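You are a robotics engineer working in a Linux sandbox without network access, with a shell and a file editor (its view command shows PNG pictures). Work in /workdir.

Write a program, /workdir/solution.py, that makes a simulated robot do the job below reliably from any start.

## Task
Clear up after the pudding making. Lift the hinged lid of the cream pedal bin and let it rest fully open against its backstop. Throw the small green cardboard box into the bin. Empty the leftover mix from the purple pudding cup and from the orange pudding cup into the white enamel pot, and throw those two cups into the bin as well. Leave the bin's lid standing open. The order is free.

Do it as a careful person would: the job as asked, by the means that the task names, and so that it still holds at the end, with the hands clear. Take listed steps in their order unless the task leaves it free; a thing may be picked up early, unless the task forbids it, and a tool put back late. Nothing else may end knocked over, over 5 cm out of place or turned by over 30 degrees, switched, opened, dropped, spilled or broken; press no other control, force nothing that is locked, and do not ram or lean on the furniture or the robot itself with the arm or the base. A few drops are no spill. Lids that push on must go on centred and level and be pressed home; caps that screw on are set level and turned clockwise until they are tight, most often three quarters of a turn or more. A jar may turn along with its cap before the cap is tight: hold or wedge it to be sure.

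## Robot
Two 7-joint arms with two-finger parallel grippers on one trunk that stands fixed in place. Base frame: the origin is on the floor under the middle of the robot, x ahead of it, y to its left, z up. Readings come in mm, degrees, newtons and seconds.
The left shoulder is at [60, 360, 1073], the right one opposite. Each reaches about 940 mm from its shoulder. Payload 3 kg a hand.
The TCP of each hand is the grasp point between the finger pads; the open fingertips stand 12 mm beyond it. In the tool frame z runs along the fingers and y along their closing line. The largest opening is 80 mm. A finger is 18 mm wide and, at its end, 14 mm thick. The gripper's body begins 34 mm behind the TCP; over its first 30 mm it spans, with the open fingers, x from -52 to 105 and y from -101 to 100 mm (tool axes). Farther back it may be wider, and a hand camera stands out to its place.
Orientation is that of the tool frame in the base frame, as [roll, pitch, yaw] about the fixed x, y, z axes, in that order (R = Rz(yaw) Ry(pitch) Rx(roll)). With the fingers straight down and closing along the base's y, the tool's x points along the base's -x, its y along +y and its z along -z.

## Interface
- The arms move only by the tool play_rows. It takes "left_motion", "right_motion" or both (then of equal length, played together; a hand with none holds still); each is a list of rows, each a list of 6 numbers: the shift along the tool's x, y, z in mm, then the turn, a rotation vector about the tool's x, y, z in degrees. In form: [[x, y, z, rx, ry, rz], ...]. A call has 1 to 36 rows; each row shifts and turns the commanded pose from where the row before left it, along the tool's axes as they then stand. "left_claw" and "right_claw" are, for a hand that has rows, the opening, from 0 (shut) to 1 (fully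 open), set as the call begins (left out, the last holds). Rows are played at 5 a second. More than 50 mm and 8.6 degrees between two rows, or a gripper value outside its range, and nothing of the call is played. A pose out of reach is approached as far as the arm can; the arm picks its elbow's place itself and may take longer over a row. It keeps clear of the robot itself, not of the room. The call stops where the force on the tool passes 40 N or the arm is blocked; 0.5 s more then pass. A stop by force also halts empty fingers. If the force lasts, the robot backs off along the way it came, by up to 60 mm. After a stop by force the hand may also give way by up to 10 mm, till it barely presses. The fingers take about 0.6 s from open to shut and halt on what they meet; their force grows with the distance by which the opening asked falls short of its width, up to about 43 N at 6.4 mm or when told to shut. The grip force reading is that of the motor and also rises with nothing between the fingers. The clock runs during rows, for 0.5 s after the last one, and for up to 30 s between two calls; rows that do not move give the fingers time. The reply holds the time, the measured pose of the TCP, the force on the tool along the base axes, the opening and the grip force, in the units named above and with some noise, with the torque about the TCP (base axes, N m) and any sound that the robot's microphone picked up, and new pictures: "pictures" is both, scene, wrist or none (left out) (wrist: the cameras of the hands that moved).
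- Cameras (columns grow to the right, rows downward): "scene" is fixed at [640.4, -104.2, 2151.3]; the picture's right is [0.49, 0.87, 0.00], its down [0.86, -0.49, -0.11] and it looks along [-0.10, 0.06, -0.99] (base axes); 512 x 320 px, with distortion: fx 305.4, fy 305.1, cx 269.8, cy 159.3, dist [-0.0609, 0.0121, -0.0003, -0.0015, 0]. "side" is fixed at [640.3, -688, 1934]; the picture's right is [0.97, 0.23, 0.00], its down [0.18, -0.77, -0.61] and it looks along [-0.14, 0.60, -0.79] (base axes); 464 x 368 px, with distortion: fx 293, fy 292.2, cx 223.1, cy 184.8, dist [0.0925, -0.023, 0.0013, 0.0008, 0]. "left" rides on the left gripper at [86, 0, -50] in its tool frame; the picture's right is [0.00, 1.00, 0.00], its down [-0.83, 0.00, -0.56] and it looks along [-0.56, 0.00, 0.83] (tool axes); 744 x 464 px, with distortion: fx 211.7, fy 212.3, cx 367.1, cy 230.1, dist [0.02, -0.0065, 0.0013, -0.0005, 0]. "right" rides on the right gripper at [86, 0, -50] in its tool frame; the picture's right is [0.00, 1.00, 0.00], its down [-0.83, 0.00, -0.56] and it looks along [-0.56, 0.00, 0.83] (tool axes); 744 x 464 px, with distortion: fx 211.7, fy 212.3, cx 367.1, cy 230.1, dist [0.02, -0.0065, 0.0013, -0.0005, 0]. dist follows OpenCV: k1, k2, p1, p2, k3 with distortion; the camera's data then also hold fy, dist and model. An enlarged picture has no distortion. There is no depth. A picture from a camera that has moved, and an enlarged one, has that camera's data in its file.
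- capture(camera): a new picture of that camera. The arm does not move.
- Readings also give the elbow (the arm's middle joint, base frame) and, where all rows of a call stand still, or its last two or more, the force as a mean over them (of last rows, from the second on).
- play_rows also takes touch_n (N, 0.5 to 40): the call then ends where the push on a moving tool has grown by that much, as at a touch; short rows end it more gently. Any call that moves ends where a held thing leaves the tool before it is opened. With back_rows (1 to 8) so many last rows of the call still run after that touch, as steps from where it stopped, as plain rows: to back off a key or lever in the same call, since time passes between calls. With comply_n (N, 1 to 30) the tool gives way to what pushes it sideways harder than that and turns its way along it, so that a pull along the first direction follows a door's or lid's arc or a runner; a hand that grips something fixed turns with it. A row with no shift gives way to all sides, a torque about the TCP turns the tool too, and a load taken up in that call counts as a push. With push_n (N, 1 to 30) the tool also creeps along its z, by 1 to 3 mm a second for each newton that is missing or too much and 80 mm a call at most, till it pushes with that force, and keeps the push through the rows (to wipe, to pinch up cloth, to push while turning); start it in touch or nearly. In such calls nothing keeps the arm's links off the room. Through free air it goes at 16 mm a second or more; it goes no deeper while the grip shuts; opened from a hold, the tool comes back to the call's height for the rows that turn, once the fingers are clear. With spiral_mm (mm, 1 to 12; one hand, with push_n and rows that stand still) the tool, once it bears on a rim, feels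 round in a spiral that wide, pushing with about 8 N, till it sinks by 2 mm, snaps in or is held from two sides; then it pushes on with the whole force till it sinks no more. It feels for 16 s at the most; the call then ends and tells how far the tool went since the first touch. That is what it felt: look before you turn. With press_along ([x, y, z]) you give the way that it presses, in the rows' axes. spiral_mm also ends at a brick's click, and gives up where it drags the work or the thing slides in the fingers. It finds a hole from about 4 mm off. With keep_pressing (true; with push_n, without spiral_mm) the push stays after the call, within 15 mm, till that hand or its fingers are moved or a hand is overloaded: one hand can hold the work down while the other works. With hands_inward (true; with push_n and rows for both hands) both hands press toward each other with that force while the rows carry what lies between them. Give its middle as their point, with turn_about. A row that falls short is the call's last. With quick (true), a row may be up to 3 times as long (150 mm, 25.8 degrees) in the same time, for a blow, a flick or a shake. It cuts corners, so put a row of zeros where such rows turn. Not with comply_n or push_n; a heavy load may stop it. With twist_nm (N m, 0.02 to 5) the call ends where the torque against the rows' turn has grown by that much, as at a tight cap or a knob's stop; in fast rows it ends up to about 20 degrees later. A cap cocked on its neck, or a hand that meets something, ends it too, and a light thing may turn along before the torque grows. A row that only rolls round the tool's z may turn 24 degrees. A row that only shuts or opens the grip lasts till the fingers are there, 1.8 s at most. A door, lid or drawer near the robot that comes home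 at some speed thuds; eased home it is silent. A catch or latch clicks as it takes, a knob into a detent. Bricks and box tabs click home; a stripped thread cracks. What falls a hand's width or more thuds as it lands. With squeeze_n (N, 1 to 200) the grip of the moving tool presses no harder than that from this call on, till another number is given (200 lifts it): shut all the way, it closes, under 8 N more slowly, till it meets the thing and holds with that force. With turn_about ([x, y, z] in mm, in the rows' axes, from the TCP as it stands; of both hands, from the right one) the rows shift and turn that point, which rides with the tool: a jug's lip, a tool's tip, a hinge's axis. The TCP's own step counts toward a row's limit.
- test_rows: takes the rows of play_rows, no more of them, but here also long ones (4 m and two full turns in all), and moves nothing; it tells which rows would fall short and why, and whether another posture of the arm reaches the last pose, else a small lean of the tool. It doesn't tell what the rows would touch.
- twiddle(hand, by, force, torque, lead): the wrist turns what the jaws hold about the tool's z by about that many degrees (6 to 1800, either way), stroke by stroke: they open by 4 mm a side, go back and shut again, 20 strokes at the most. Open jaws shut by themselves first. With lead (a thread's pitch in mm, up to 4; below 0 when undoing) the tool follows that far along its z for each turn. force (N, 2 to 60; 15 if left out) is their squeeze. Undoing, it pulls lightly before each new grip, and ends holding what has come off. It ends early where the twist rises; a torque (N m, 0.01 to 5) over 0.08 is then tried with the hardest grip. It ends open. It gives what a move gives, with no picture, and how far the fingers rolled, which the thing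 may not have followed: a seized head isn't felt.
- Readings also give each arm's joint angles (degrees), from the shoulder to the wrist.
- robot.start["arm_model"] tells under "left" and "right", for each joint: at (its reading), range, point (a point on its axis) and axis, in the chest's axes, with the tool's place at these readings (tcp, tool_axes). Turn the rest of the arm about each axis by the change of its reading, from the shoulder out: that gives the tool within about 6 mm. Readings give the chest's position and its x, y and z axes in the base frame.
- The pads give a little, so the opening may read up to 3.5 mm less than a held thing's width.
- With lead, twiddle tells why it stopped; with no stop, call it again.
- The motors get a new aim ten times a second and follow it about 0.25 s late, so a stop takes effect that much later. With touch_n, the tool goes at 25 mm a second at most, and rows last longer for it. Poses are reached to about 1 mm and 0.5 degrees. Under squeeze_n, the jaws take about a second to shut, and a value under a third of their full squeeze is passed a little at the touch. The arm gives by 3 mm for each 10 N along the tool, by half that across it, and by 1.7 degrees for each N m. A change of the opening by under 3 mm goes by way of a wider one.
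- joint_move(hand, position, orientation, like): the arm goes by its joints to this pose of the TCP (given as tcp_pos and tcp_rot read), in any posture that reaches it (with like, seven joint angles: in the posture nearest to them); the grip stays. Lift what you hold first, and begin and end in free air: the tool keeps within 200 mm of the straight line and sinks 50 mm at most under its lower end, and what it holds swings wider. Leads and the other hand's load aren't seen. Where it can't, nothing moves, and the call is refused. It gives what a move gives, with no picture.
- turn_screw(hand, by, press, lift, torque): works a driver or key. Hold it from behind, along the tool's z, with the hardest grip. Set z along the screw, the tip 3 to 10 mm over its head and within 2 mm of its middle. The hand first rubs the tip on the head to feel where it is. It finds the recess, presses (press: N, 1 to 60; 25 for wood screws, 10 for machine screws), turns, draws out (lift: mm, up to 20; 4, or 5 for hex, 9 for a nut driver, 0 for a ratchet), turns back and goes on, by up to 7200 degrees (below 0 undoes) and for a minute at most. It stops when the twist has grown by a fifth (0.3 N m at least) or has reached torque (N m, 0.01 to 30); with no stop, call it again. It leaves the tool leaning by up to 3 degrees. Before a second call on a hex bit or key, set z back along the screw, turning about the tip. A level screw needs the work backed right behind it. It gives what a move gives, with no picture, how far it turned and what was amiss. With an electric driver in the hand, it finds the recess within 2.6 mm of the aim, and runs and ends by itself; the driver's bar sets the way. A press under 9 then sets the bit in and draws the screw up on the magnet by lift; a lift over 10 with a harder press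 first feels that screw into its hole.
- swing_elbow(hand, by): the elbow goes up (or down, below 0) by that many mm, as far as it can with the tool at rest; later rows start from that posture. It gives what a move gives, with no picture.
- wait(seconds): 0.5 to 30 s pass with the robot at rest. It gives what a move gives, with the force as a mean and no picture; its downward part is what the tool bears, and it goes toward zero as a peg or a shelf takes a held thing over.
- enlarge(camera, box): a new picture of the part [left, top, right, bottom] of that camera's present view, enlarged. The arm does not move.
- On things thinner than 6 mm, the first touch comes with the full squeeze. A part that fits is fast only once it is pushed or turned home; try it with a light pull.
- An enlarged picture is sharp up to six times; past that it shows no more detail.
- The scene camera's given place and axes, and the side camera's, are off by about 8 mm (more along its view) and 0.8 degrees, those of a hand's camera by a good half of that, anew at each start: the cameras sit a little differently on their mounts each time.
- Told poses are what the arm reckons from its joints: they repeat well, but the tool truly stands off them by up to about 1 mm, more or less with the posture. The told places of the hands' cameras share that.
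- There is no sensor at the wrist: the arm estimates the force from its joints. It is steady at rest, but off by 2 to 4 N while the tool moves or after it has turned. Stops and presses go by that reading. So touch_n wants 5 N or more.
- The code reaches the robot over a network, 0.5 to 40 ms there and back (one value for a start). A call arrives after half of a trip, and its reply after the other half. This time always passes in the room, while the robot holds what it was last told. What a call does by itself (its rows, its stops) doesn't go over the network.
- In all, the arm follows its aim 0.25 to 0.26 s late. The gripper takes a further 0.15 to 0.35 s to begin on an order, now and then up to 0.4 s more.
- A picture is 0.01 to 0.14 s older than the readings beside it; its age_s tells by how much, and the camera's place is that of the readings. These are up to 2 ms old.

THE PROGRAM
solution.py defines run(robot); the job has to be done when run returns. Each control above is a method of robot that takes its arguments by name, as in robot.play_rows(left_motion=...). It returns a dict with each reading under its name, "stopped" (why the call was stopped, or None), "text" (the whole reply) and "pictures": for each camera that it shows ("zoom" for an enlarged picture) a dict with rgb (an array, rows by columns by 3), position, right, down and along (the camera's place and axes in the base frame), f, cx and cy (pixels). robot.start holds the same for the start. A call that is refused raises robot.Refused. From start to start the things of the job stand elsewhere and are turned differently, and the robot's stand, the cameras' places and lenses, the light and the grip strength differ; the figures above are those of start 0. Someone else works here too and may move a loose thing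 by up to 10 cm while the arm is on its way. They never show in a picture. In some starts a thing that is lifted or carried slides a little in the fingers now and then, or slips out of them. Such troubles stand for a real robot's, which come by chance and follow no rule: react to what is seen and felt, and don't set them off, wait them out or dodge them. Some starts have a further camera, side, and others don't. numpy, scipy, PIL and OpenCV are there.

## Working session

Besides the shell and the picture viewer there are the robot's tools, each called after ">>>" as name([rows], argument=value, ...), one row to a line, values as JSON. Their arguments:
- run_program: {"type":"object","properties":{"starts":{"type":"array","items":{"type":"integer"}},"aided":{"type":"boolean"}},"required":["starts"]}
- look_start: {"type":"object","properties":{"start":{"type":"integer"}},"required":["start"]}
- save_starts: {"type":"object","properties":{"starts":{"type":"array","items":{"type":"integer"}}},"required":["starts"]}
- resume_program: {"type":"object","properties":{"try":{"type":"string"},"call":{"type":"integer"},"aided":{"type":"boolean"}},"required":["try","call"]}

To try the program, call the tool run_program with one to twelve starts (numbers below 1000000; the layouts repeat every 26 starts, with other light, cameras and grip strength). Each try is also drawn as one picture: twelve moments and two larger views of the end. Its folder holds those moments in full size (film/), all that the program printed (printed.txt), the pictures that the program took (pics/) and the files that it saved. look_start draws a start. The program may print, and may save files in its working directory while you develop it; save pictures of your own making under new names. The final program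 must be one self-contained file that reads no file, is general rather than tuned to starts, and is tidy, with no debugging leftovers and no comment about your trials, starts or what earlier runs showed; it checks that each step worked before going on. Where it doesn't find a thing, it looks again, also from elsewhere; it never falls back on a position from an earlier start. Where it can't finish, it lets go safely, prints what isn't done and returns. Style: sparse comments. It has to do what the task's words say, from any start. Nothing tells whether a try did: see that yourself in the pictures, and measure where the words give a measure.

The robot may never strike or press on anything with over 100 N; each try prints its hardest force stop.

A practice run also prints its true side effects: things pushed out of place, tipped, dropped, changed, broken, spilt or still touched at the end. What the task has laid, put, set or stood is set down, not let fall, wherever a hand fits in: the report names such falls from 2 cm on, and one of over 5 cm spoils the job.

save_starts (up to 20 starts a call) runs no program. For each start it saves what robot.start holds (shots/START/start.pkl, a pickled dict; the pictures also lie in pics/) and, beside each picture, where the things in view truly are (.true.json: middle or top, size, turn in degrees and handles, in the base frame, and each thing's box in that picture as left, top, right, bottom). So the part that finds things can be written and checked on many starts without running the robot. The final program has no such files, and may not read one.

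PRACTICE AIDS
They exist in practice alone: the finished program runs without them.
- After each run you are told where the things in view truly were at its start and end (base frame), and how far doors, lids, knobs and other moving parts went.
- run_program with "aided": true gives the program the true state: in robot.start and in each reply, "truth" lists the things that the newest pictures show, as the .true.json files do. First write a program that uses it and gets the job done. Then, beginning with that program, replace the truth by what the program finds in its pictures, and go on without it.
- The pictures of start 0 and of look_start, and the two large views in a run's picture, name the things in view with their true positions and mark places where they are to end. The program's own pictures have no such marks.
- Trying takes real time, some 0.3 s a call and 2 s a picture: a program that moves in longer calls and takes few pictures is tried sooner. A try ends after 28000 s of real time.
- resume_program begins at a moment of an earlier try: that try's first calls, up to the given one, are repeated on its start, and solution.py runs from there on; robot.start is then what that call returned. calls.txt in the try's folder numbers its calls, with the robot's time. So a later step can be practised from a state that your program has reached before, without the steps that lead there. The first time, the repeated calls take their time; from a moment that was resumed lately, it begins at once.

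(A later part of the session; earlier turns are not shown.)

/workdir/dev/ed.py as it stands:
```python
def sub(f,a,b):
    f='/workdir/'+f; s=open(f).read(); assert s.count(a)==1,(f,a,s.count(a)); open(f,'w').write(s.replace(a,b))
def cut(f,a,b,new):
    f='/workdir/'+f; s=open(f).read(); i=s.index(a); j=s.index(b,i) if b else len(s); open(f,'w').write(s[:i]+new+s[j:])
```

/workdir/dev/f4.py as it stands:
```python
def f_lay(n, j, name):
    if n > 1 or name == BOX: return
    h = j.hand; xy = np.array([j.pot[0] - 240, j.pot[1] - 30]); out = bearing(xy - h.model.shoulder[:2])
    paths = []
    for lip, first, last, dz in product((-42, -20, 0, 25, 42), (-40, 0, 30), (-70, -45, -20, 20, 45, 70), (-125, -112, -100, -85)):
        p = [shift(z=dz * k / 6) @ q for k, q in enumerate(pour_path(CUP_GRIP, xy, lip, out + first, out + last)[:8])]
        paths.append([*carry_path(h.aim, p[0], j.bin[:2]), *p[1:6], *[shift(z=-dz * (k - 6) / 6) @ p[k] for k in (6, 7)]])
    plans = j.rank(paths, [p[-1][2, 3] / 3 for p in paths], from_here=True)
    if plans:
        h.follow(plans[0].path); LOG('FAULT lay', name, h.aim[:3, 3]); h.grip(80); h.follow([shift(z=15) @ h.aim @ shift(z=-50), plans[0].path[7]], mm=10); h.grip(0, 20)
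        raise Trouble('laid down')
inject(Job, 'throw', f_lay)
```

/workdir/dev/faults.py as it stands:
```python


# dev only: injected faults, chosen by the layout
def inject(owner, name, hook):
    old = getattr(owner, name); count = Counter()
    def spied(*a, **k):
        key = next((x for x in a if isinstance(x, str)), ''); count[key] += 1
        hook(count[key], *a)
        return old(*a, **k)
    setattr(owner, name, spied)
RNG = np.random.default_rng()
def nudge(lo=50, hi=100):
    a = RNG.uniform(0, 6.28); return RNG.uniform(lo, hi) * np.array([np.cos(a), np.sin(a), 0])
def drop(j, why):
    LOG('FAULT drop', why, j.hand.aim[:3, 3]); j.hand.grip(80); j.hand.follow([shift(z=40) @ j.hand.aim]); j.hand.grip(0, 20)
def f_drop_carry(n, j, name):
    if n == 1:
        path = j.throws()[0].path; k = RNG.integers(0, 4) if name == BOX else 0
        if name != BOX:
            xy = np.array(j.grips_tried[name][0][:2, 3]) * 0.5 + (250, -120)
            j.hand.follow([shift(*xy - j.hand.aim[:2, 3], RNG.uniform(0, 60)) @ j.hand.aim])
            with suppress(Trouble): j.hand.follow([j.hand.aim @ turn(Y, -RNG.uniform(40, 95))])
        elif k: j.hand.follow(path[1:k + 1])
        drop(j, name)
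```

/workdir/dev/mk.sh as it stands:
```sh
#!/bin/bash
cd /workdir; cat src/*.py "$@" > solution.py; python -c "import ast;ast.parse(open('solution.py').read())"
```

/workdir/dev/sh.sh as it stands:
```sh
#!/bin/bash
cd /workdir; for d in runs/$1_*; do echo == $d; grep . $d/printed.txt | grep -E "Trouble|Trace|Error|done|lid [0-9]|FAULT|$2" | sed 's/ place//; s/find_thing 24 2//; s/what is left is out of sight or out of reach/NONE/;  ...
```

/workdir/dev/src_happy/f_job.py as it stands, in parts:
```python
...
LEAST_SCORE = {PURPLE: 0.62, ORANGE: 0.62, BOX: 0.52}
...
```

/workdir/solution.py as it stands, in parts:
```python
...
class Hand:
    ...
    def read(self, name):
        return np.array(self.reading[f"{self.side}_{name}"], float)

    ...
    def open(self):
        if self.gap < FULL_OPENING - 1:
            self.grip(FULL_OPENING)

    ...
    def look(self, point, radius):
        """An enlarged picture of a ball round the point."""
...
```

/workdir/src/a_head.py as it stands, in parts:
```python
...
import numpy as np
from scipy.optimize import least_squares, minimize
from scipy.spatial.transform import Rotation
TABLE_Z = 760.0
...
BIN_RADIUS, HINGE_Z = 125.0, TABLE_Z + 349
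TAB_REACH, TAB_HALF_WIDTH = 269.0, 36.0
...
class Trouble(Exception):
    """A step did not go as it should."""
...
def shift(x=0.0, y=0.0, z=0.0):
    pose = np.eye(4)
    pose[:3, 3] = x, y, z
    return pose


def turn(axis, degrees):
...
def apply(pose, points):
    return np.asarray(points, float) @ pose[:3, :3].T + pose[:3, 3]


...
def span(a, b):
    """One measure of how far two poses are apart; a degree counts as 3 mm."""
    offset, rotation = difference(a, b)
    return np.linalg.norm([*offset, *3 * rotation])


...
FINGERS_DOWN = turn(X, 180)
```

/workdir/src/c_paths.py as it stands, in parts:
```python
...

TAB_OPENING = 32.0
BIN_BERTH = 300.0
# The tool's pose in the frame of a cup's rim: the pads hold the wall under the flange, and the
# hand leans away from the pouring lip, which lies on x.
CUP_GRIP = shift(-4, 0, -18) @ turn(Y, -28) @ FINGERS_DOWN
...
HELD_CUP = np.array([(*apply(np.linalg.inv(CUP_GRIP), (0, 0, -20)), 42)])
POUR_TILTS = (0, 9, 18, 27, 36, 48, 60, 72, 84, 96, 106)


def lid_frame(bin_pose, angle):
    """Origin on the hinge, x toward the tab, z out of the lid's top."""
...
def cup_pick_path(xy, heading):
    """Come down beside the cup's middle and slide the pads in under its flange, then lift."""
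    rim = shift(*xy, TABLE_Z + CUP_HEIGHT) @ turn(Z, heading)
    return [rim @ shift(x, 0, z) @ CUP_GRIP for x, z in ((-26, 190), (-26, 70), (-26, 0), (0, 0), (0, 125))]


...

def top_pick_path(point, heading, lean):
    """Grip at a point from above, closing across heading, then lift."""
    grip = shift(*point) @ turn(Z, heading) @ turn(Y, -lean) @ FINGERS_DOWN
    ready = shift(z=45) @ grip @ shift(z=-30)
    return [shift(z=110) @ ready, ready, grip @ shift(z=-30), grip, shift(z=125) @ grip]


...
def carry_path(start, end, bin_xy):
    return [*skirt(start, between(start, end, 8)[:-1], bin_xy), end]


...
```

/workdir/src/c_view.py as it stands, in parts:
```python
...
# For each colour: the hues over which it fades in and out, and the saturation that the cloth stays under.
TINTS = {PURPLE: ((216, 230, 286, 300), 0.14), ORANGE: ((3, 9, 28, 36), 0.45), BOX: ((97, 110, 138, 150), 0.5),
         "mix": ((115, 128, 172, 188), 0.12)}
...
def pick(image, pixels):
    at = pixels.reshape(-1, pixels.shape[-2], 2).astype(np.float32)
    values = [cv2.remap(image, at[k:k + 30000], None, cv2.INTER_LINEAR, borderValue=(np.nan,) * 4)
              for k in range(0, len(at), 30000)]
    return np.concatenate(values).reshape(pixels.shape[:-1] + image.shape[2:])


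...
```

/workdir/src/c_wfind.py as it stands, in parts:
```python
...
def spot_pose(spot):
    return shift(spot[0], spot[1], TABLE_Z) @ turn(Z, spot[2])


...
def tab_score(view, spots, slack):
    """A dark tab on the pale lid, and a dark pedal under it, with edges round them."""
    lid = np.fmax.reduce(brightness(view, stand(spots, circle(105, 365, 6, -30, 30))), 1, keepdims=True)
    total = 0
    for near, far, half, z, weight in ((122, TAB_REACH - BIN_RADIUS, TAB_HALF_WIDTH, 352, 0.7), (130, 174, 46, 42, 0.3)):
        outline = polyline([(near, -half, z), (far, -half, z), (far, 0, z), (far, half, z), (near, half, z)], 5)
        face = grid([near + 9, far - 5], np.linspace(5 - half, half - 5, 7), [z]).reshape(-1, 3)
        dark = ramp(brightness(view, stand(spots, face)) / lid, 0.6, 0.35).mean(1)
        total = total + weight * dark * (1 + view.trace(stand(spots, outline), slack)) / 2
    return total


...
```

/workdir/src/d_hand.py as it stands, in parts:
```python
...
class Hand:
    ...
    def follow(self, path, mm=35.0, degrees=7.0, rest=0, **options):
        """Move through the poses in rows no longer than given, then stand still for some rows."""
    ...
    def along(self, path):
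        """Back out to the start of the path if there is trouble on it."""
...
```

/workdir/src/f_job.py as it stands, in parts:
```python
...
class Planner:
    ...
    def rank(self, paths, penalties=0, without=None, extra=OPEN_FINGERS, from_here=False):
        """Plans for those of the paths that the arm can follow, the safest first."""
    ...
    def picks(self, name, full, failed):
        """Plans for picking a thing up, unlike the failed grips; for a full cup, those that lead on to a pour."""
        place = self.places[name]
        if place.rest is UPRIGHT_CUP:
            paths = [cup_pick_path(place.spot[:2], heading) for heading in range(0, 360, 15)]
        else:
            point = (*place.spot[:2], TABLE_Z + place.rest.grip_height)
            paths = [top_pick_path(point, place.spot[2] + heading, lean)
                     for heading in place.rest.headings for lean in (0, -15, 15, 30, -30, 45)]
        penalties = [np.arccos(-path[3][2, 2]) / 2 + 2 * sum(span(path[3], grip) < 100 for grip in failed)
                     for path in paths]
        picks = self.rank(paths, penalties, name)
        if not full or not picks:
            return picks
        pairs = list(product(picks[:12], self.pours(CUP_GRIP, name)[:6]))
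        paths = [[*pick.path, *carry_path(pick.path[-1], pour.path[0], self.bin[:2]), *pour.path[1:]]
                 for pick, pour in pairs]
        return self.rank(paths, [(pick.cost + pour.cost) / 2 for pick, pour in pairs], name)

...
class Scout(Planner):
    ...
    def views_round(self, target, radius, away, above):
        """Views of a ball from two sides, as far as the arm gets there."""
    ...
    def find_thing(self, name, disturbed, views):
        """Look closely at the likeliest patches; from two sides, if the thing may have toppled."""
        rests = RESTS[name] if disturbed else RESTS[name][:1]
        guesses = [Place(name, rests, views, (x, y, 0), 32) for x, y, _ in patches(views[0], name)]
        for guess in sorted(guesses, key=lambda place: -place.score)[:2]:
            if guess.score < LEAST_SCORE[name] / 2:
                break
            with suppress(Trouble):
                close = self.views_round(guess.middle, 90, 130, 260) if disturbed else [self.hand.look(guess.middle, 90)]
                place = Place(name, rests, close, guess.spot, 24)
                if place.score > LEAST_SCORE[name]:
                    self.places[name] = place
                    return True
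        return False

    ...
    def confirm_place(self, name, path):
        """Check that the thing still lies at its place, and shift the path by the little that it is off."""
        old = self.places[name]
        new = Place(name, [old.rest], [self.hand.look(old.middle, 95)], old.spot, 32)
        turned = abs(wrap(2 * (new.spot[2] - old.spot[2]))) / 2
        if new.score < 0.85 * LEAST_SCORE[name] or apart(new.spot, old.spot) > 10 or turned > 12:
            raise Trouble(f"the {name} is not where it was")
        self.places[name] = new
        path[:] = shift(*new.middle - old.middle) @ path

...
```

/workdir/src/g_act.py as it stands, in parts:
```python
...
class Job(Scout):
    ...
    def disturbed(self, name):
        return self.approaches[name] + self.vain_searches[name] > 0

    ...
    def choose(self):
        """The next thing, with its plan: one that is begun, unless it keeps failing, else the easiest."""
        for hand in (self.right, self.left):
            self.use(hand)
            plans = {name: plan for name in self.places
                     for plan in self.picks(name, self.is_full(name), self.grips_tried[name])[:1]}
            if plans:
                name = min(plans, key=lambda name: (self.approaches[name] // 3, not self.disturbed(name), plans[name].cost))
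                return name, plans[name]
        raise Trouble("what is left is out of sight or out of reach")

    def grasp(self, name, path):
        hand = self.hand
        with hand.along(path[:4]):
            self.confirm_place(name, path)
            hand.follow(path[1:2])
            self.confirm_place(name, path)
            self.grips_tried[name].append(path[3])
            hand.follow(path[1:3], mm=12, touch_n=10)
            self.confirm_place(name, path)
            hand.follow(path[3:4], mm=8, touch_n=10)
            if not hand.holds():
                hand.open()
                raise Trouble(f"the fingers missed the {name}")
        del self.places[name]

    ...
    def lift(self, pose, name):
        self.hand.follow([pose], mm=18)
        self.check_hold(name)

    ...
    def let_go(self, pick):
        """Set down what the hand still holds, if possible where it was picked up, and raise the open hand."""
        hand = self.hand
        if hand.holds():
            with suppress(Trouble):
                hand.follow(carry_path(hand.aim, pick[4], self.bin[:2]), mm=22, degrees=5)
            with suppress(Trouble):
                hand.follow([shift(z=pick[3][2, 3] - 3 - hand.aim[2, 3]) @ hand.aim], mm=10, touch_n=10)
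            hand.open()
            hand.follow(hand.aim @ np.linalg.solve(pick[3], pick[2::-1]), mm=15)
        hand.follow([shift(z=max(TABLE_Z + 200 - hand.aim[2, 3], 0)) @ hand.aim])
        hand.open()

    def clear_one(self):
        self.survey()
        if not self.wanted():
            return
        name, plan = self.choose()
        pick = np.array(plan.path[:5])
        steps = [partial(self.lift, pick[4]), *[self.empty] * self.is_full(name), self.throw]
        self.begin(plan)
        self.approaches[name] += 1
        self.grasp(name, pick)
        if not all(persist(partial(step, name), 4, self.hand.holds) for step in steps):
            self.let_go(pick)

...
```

```bash
cd /workdir && cat > /tmp/e.py <<'E'
import sys; sys.path.insert(0,'dev')
from ed import *
sub('src/c_view.py','((3, 9, 28, 36), 0.45)','((2, 7, 32, 39), 0.45)')
sub('src/f_job.py','0.85 * LEAST_SCORE','0.8 * LEAST_SCORE')
sub('src/c_paths.py','''    return [rim @ shift(x, 0, z) @ CUP_GRIP for x, z in ((-26, 190), (-26, 70), (-26, 0), (0, 0), (0, 125))]
''','''    stations = (-26, 190), (-26, 70), (-26, 40), (-26, 0), (0, 0), (0, 125)
    return [rim @ shift(x, 0, z) @ CUP_GRIP for x, z in stations]
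''')
sub('src/c_paths.py','''    ready = shift(z=45) @ grip @ shift(z=-30)
    return [shift(z=110) @ ready, ready, grip @ shift(z=-30), grip, shift(z=125) @ grip]
''','''    return [*(shift(z=z) @ grip @ shift(z=-30) for z in (155, 55, 25, 0)), grip, shift(z=125) @ grip]
''')
sub('src/c_paths.py','''POUR_TILTS = (0, 9, 18, 27, 36, 48, 60, 72, 84, 96, 106)
''','''POUR_TILTS = (0, 9, 18, 27, 36, 48, 60, 72, 84, 96, 106)
# In a path for picking a thing up, the numbers of the last two poses.
GRIPPED, LIFTED = 4, 5
''')
sub('src/f_job.py','''        penalties = [np.arccos(-path[3][2, 2]) / 2 + 2 * sum(span(path[3], grip) < 100 for grip in failed)
                     for path in paths]''','''        penalties = [np.arccos(-path[GRIPPED][2, 2]) / 2 + 2 * sum(span(path[GRIPPED], grip) < 100 for grip in failed)
                     for path in paths]''')
sub('src/g_act.py','''        with hand.along(path[:4]):
            self.confirm_place(name, path)
            hand.follow(path[1:2])
            self.confirm_place(name, path)
            self.grips_tried[name].append(path[3])
            hand.follow(path[1:3], mm=12, touch_n=10)
            self.confirm_place(name, path)
            hand.follow(path[3:4], mm=8, touch_n=10)
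''','''        with hand.along(path[:LIFTED]):
            self.confirm_place(name, path)
            hand.follow([path[1]])
            self.grips_tried[name].append(path[GRIPPED])
            for station in range(2, LIFTED):
                self.confirm_place(name, path)
                hand.follow([path[station]], mm=10, touch_n=10)
''')
sub('src/g_act.py','carry_path(hand.aim, pick[4], self','carry_path(hand.aim, pick[LIFTED], self')
sub('src/g_act.py','pick[3][2, 3] - 3','pick[GRIPPED][2, 3] - 3')
sub('src/g_act.py','np.linalg.solve(pick[3], pick[2::-1])','np.linalg.solve(pick[GRIPPED], pick[GRIPPED::-1])')
sub('src/g_act.py','plan.path[:5]','plan.path[:LIFTED + 1]')
sub('src/g_act.py','partial(self.lift, pick[4])','partial(self.lift, pick[LIFTED])')
E
python /tmp/e.py; grep -n "\[3\]\|\[4\]" src/*.py; grep . runs/019_start12/printed.txt | cut -c1-150 | grep -nE "purple|FAULT|Trouble|!" | sed -n 8,50p
```

```text
src/c_view.py:113:        return shift(*6 * p[:3]) @ turn(X, 0.6 * p[3]) @ turn(Y, 0.6 * p[4]) @ turn(Z, 0.6 * p[5])
39:100 choose right purple cup 4.82
40:106  place purple cup confirm_place 32 1 rest 0 [ 550.  -331.5    0. ] 0.94
41:107  place purple cup confirm_place 32 1 rest 0 [ 550. -331.    0.] 0.94
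42:111  place purple cup confirm_place 32 1 rest 0 [ 549.5 -331.     0. ] 0.92
54:157 FAULT lay purple cup [ 583.5 -250.4  803.7]
55:Trouble: laid down
64:183  place purple cup find_thing 32 1 rest 1 [ 587.  -250.5  -97.5] 0.90
65:183  place purple cup find_thing 32 1 rest 1 [1020.   -34.5  -79.5] 0.57
66:190  place purple cup find_thing 24 2 rest 1 [ 588.5 -249.   -97.5] 0.87
67:190 choose right purple cup 2.17
68:195  place purple cup confirm_place 32 1 rest 1 [ 589.  -249.  -100.5] 0.81
69:197  place purple cup confirm_place 32 1 rest 1 [ 589. -249.  -99.] 0.79
70:200  place purple cup confirm_place 32 1 rest 1 [ 590.5 -248.5  -96. ] 0.79
71:  ! 201.4 119 grasp/follow play_rows stopped in row 4 (right hand): the force on the tool changed by as much as was asked; the commanded pose now lies
72:Trouble: the right hand stopped short: stopped in row 4 (right hand): the force on the tool changed by as much as was asked; the commanded pose now li
79:207  place purple cup find_thing 32 1 rest 1 [ 587.5 -251.   -99. ] 0.90
80:207  place purple cup find_thing 32 1 rest 1 [1018.5  -35.   -75. ] 0.56
81:214  place purple cup find_thing 24 2 rest 1 [ 588.  -249.   -97.5] 0.87
82:214 choose right purple cup 2.41
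83:221  place purple cup confirm_place 32 1 rest 1 [ 587.5 -249.5  -97.5] 0.91
84:223  place purple cup confirm_place 32 1 rest 1 [ 588. -250.  -99.] 0.90
85:226  place purple cup confirm_place 32 1 rest 1 [ 589.  -251.5 -109.5] 0.81
86:  ! 227.6 138 grasp/follow play_rows stopped in row 4 (right hand): the force on the tool changed by as much as was asked; the commanded pose now lies
87:Trouble: the right hand stopped short: stopped in row 4 (right hand): the force on the tool changed by as much as was asked; the commanded pose now li
94:236  place purple cup find_thing 32 1 rest 1 [ 588. -251.  -99.] 0.90
95:236  place purple cup find_thing 32 1 rest 1 [1018.5  -37.   -78. ] 0.54
96:242  place purple cup find_thing 24 2 rest 1 [ 588.  -249.   -97.5] 0.87
115:  ! 303.1 173 throw/open/grip play_rows None ['heard: thud']
120:314  place purple cup find_thing 32 1 rest 1 [ 587.5 -251.   -97.5] 0.90
121:314  place purple cup find_thing 32 1 rest 1 [1031.5  -35.   115.5] 0.59
122:320  place purple cup find_thing 24 2 rest 1 [ 588.  -249.   -97.5] 0.87
123:320 choose right purple cup 2.61
124:325  place purple cup confirm_place 32 1 rest 1 [ 588.5 -249.5  -97.5] 0.86
125:326  place purple cup confirm_place 32 1 rest 1 [ 588.  -250.5  -97.5] 0.84
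126:329  place purple cup confirm_place 32 1 rest 1 [ 588.  -250.   -97.5] 0.80
```

```bash
cd /workdir && cat > /tmp/e.py <<'E'
import sys; sys.path.insert(0,'dev')
from ed import *
sub('src/c_paths.py','''def top_pick_path(point, heading, lean):
    """Grip at a point from above, closing across heading, then lift."""
    grip = shift(*point) @ turn(Z, heading) @ turn(Y, -lean) @ FINGERS_DOWN
''','''def top_pick_path(pose, rest, heading, lean):
    """Grip a thing from above, closing across heading and no deeper than the palm allows, then lift."""
    grip = shift(z=rest.grip_height) @ turn(Z, heading) @ turn(Y, -lean) @ FINGERS_DOWN
    room = FINGER_DEPTH + apply(np.linalg.inv(grip), rest.shape)[:, 2].min()
    grip = pose @ grip @ shift(z=min(room, 0))
''')
sub('src/c_paths.py','''TAB_OPENING = 32.0
BIN_BERTH = 300.0
''','''TAB_OPENING, FINGER_DEPTH, BIN_BERTH = 32.0, 30.0, 300.0
''')
cut('src/f_job.py','''            point = (*place.spot[:2], TABLE_Z + place.rest.grip_height)''','''        picks = self.rank(paths, penalties, name)''','''            paths = [top_pick_path(spot_pose(place.spot), place.rest, heading, lean)
                     for heading in place.rest.headings for lean in (0, -15, 15, 30, -30, 45)]
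        grips = np.array(paths)[:, GRIPPED]
        repeats = np.array([sum(span(grip, other) < 100 for other in failed) for grip in grips])
        penalties = np.arccos(-grips[:, 2, 2]) / 2 + (grips[:, 2, 3] - grips[:, 2, 3].min()) / 6 + 2 * repeats
''')
E
python /tmp/e.py; sed -n '/def picks/,/def throws/p' src/f_job.py; dev/mk.sh dev/spy.py dev/faults.py dev/f4.py
```

```text
    def picks(self, name, full, failed):
        """Plans for picking a thing up, unlike the failed grips; for a full cup, those that lead on to a pour."""
        place = self.places[name]
        if place.rest is UPRIGHT_CUP:
            paths = [cup_pick_path(place.spot[:2], heading) for heading in range(0, 360, 15)]
        else:
            paths = [top_pick_path(spot_pose(place.spot), place.rest, heading, lean)
                     for heading in place.rest.headings for lean in (0, -15, 15, 30, -30, 45)]
        grips = np.array(paths)[:, GRIPPED]
        repeats = np.array([sum(span(grip, other) < 100 for other in failed) for grip in grips])
        penalties = np.arccos(-grips[:, 2, 2]) / 2 + (grips[:, 2, 3] - grips[:, 2, 3].min()) / 6 + 2 * repeats
        picks = self.rank(paths, penalties, name)
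        if not full or not picks:
            return picks
        pairs = list(product(picks[:12], self.pours(CUP_GRIP, name)[:6]))
        paths = [[*pick.path, *carry_path(pick.path[-1], pour.path[0], self.bin[:2]), *pour.path[1:]]
                 for pick, pour in pairs]
        return self.rank(paths, [(pick.cost + pour.cost) / 2 for pick, pour in pairs], name)

    def throws(self):
```

>>> run_program(starts=[12,5,2], aided=true)

```text
start 12: the program ran to its end; ended at 366 s after 211 calls; force stops 0; side effects: none; picture: runs/020_start12/film.png
truly, at the start (base frame, mm): pedal bin lid middle [634.0, 188.0, 1123.0], turned to -0.0 degrees (shut 0.0, open 94.0); empty agar box middle [560.0, -12.0, 797.0], turned -122.0 degrees; pedal bin middle [635.0, 188.0, 932.0], turned -92.0 degrees; purple pudding cup middle [550.0, -332.0, 783.0], turned -160.0 degrees; enamel pot middle [817.0, -285.0, 806.0], turned 81.0 degrees; orange pudding cup middle [384.0, -152.0, 783.0], turned -28.0 degrees
truly, at the end (base frame, mm): pedal bin lid middle [783.0, 183.0, 1234.0], turned to 94.0 degrees (shut 0.0, open 94.0); empty agar box middle [594.0, 188.0, 812.0], turned -106.0 degrees; pedal bin middle [635.0, 188.0, 932.0], turned -92.0 degrees; purple pudding cup middle [600.0, 215.0, 863.0], turned 52.0 degrees; enamel pot middle [817.0, -285.0, 806.0], turned 81.0 degrees; orange pudding cup middle [689.0, 166.0, 807.0], turned 49.0 degrees
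truly, parts that move: pedal bin lid turns from 0 (shut) to 94 (open) degrees: -0 at the start, -0 to 94 on the way, 94 at the end; pedal turns from 0 (shut) to 6 (open) degrees: -0 at the start, -0 to -0 on the way, -0 at the end; agar box flap turns from 0 (shut) to 150 (open) degrees: -0 at the start, -0 to 16.6 on the way, 16.2 at the end; gas knob turns from 0 (shut) to 170 (open) degrees: 0 at the start, 0 to 0 on the way, 0 at the end; cartridge cover turns from 0 (shut) to 120 (open) degrees: -0 at the start, -0 to -0 on the way, -0 at the end; cartridge lock slides from 0 (shut) to 10 (open) mm: 0 at the start, 0 to 0 on the way, 0 at the end

start 5: the program ran to its end; ended at 360 s after 208 calls; force stops 0; side effects: none; picture: runs/020_start5/film.png
truly, at the start (base frame, mm): pedal bin lid middle [682.0, 76.0, 1123.0], turned to -0.0 degrees (shut 0.0, open 94.0); empty agar box middle [613.0, -259.0, 797.0], turned 98.0 degrees; pedal bin middle [683.0, 76.0, 932.0], turned -90.0 degrees; purple pudding cup middle [536.0, -443.0, 783.0], turned 59.0 degrees; enamel pot middle [894.0, -258.0, 806.0], turned -95.0 degrees; orange pudding cup middle [448.0, -247.0, 783.0], turned 80.0 degrees
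truly, at the end (base frame, mm): pedal bin lid middle [831.0, 75.0, 1234.0], turned to 94.0 degrees (shut 0.0, open 94.0); empty agar box middle [644.0, 72.0, 802.0], turned -104.0 degrees; pedal bin middle [683.0, 76.0, 932.0], turned -91.0 degrees; purple pudding cup middle [759.0, 70.0, 807.0], turned 28.0 degrees; enamel pot middle [894.0, -258.0, 806.0], turned -95.0 degrees; orange pudding cup middle [713.0, 9.0, 807.0], turned -143.0 degrees
truly, parts that move: pedal bin lid turns from 0 (shut) to 94 (open) degrees: -0 at the start, -0 to 94 on the way, 94 at the end; pedal turns from 0 (shut) to 6 (open) degrees: -0 at the start, -0 to -0 on the way, -0 at the end; agar box flap turns from 0 (shut) to 150 (open) degrees: -0 at the start, -0 to -0 on the way, 0 at the end

start 2: the program ran to its end; ended at 491 s after 302 calls; force stops 0; side effects: none; picture: runs/020_start2/film.png
truly, at the start (base frame, mm): pedal bin lid middle [653.0, 252.0, 1123.0], turned to -0.0 degrees (shut 0.0, open 94.0); empty agar box middle [616.0, 26.0, 797.0], turned 138.0 degrees; pedal bin middle [654.0, 252.0, 932.0], turned -82.0 degrees; purple pudding cup middle [510.0, -185.0, 783.0], turned 49.0 degrees; enamel pot middle [841.0, -101.0, 806.0], turned 173.0 degrees; orange pudding cup middle [404.0, 102.0, 783.0], turned -22.0 degrees
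truly, at the end (base frame, mm): pedal bin lid middle [800.0, 273.0, 1234.0], turned to 94.0 degrees (shut 0.0, open 94.0); empty agar box middle [582.0, 207.0, 821.0], turned 176.0 degrees; pedal bin middle [654.0, 252.0, 932.0], turned -82.0 degrees; purple pudding cup middle [650.0, 212.0, 807.0], turned 142.0 degrees; enamel pot middle [841.0, -101.0, 806.0], turned 173.0 degrees; orange pudding cup middle [655.0, -65.0, 791.0], turned -136.0 degrees
truly, parts that move: pedal bin lid turns from 0 (shut) to 94 (open) degrees: -0 at the start, -0 to 94 on the way, 94 at the end; pedal turns from 0 (shut) to 6 (open) degrees: -0 at the start, -0 to -0 on the way, -0 at the end; agar box flap turns from 0 (shut) to 150 (open) degrees: -0 at the start, -0 to 24.5 on the way, 0.6 at the end; gas knob turns from 0 (shut) to 170 (open) degrees: 0 at the start, 0 to 0 on the way, 0 at the end; agar box flap turns from 0 (shut) to 150 (open) degrees: -0 at the start, -0 to -0 on the way, -0 at the end; agar box flap turns from 0 (shut) to 150 (open) degrees: -0 at the start, -0 to -0 on the way, -0 at the end; cartridge cover turns from 0 (shut) to 120 (open) degrees: -0 at the start, -0 to -0 on the way, -0 at the end; agar box flap turns from 0 (shut) to 150 (open) degrees: 24.5 at the start, 24.5 to 24.5 on the way, 24.5 at the end
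```

```bash
cd /workdir && dev/sh.sh 020 "choose|gap" 60; grep . runs/020_start2/printed.txt | cut -c1-170 | sed -n '/FAULT lay orange/,$p' | grep -v "find_bin\|find_pot" | head -60; grep . runs/019_start2/printed.txt | cut -c1-170 | sed -n '/FAULT lay orange/,$p' | grep -E "choose|Trouble|gap|done"
```

```text
== runs/020_start12
54 lid 94.50 0.42;64 choose right box 1.39;82 gap 29.00;104 choose right purple 4.83;121 gap 65.20;161 FAULT lay purple [ 598.6 -253.9 803.7];Trouble: laid down;177 gap 0.00;180 gap 0.00;195 choose right purple 2.76;212 gap 64.70;232 choose right orange 4.86;247 gap 63.80;286 FAULT lay orange [ 584.6 -248.5 803.7];Trouble: laid down;301 gap 0.00;304 gap 0.00;319 choose right orange 3.69;334 gap 64.70;362 lid 94.25 0.53;All done.;

== runs/020_start2
54 lid 94.00 0.43;65 choose right box 1.98;84 gap 28.60;104 choose right orange 4.94;123 gap 64.70;164 FAULT lay orange [583.5 -84.9 816.7];Trouble: laid down;181 gap 0.90;184 gap 0.90;203 choose right purple 6.89;221 gap 64.00;259 FAULT lay purple [559.7 -89. 843.1];Trouble: laid down;275 gap 0.00;278 gap 0.00;303 choose right purple 1.85;318 gap 64.00;Trouble: NONE;Trouble: NONE;Trouble: NONE;Trouble: NONE;Trouble: NONE;Trouble: NONE;Trouble: NONE;Trouble: NONE;488 lid 93.75 0.52;Not done: throw the orange into the bin;

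== runs/020_start5
52 lid 93.75 0.64;64 choose right box 1.02;79 gap 54.30;100 choose right purple 5.07;117 gap 65.50;158 FAULT lay purple [ 655.4 -273.4 803.7];Trouble: laid down;173 gap 0.00;175 gap 0.00;193 choose right purple 2.56;207 gap 65.20;226 choose right orange 5.20;241 gap 63.80;283 FAULT lay orange [ 656.6 -272.8 803.7];Trouble: laid down;297 gap 0.00;299 gap 0.00;317 choose right orange 2.59;330 gap 65.80;355 lid 93.75 0.57;All done.;

164 FAULT lay orange cup [583.5 -84.9 816.7]
Trouble: laid down
181 gap 0.90
184 gap 0.90
195  place purple cup find_thing 32 1 rest 0 [ 510. -182.    0.] 0.92
195  place purple cup find_thing 24 1 rest 0 [ 511. -183.    0.] 0.93
195  place orange cup find_thing 32 1 rest 1 [610.  -84.5 -88.5] 0.83
203  place orange cup find_thing 24 2 rest 1 [609.5 -84.5 -87. ] 0.83
203 choose right purple cup 6.89
210  place purple cup confirm_place 32 1 rest 0 [ 510.  -184.5    0. ] 0.92
211  place purple cup confirm_place 32 1 rest 0 [ 510.  -184.5    0. ] 0.91
213  place purple cup confirm_place 32 1 rest 0 [ 510.  -184.5    0. ] 0.92
216  place purple cup confirm_place 32 1 rest 0 [ 510.  -184.5    0. ] 0.91
221 gap 64.00
223 hold 64.00
223 hold 64.00
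223   inspect_cup/find_held_rim score 15 [ 1.5 -3.  -4.5] 0.58
223 bare 0.55
228 hold 64.00
228   confirm/track pot_score 8 [816.4 -98.  150. ] 0.51
228   confirm/track pot_score 130 [816.4 -98.  150. ] 0.51
253 hold 63.40
253   inspect_cup/find_held_rim score 15 [ 2.2 -2.2 -3. ] 0.46
253 bare 0.78
259 FAULT lay purple cup [559.7 -89.  843.1]
Trouble: laid down
275 gap 0.00
278 gap 0.00
288  place purple cup find_thing 32 1 rest 0 [559.  -45.5   0. ] 0.80
296  place purple cup find_thing 24 2 rest 0 [560.5 -49.    0. ] 0.91
296  place orange cup find_thing 32 1 rest 1 [656.5 -64.  -51. ] 0.68
303  place orange cup find_thing 24 2 rest 1 [654.5 -64.  -49.5] 0.86
303 choose right purple cup 1.85
307  place purple cup confirm_place 32 1 rest 0 [560.5 -49.5   0. ] 0.92
308  place purple cup confirm_place 32 1 rest 0 [560.5 -49.5   0. ] 0.91
310  place purple cup confirm_place 32 1 rest 0 [560.5 -49.    0. ] 0.90
312  place purple cup confirm_place 32 1 rest 0 [560.5 -49.    0. ] 0.89
318 gap 64.00
320 hold 63.80
327   confirm/track mouth_score 8 [ 655.   252.  -171.8] 0.64
327   confirm/track mouth_score 130 [ 655.   252.  -171.8] 0.64
328 hold 63.10
  ! 329.9 181 throw/open/grip play_rows None ['heard: thud, thud']
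339  place orange cup find_thing 32 1 rest 1 [656.5 -64.5 -51. ] 0.68
348  place orange cup find_thing 24 2 rest 1 [654.5 -63.  -49.5] 0.85
Trouble: what is left is out of sight or out of reach
357  place orange cup find_thing 32 1 rest 1 [656.5 -64.5 -51. ] 0.69
357  place orange cup find_thing 32 1 rest 1 [384.  173.5  -4.5] 0.25
365  place orange cup find_thing 24 2 rest 1 [654.5 -63.  -49.5] 0.85
Trouble: what is left is out of sight or out of reach
376  place orange cup find_thing 32 1 rest 1 [656.  -64.5 -49.5] 0.69
383  place orange cup find_thing 24 2 rest 1 [654.5 -63.  -48. ] 0.85
Trouble: what is left is out of sight or out of reach
393  place orange cup find_thing 32 1 rest 1 [656.  -64.5 -51. ] 0.67
401  place orange cup find_thing 24 2 rest 1 [654.5 -63.  -48. ] 0.85
Trouble: what is left is out of sight or out of reach
411  place orange cup find_thing 32 1 rest 1 [656.  -64.5 -51. ] 0.69
419  place orange cup find_thing 24 2 rest 1 [654.5 -63.  -49.5] 0.86
Trouble: what is left is out of sight or out of reach
428  place orange cup find_thing 32 1 rest 1 [656.5 -65.  -51. ] 0.69
Trouble: laid down
175 gap 0.00
177 gap 0.00
196 choose right orange cup 1.50
211 gap 65.80
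232 choose right purple cup 5.05
247 gap 64.00
Trouble: laid down
305 gap 0.00
307 gap 0.00
325 choose right purple cup 2.44
339 gap 61.60
All done.
```

```bash
cd /workdir && cat > /tmp/e.py <<'E'
import sys; sys.path.insert(0,'dev')
from ed import *
sub('src/g_act.py','''        raise Trouble("what is left is out of sight or out of reach")''','''        self.vain_searches.update(list(self.places))
        raise Trouble("what is left is out of sight or out of reach")''')
sub('src/g_act.py','''                name = min(plans, key=lambda name: (self.approaches[name] // 3, not self.disturbed(name), plans[name].cost))
''','''                name = min(plans, key=lambda n: (self.approaches[n] // 3, not self.disturbed(n), plans[n].cost))
''')
sub('src/f_job.py','''                close = self.views_round(guess.middle, 90, 130, 260) if disturbed else [self.hand.look(guess.middle, 90)]
''','''                ball = guess.middle, 90
                close = self.views_round(*ball, 130, 260) if disturbed else [self.hand.look(*ball)]
''')
sub('src/c_wfind.py','''    total = 0
    for near, far, half, z, weight in ((122, TAB_REACH - BIN_RADIUS, TAB_HALF_WIDTH, 352, 0.7), (130, 174, 46, 42, 0.3)):
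''','''    tab, pedal = (122, TAB_REACH - BIN_RADIUS, TAB_HALF_WIDTH, 352), (130, 174, 46, 42)
    total = 0
    for (near, far, half, z), weight in ((tab, 0.7), (pedal, 0.3)):
''')
sub('src/a_head.py','import least_squares, minimize','import least_squares')
E
python /tmp/e.py; dev/mk.sh; awk 'length>120{print FILENAME": "FNR": "length}' solution.py; python -m pyflakes solution.py 2>&1 | head; python - <<'E'
import re,ast,collections
s=open('/workdir/solution.py').read(); t=ast.parse(s)
c=collections.Counter(re.findall(r'[A-Za-z_]\w*',s))
names=set()
for n in ast.walk(t):
    if isinstance(n,(ast.FunctionDef,ast.ClassDef)): names.add(n.name)
    if isinstance(n,ast.Name) and isinstance(n.ctx,ast.Store): names.add(n.id)
    if isinstance(n,ast.Attribute) and isinstance(n.ctx,ast.Store): names.add(n.attr)
    if isinstance(n,ast.alias): names.add(n.asname or n.name)
    if isinstance(n,ast.arg): names.add(n.arg)
print([n for n in names if c[n]<2])
for f in ast.walk(t):
    if isinstance(f,ast.FunctionDef):
        st={n.id for n in ast.walk(f) if isinstance(n,ast.Name) and isinstance(n.ctx,ast.Store)}|{a.arg for a in f.args.args}
        ld={n.id for n in ast.walk(f) if isinstance(n,ast.Name) and isinstance(n.ctx,ast.Load)}
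        if st-ld-{'_'}: print(f.name,st-ld)
E
grep -n "minimize\|LOG\|truth\|open(" solution.py
```

```text
python3.13: No module named pyflakes
['run']
handle_score {'slack'}
716:    def open(self):
862:        self.hand.open()
1140:                hand.open()
1187:            hand.open()
1201:            hand.open()
1204:        hand.open()
```

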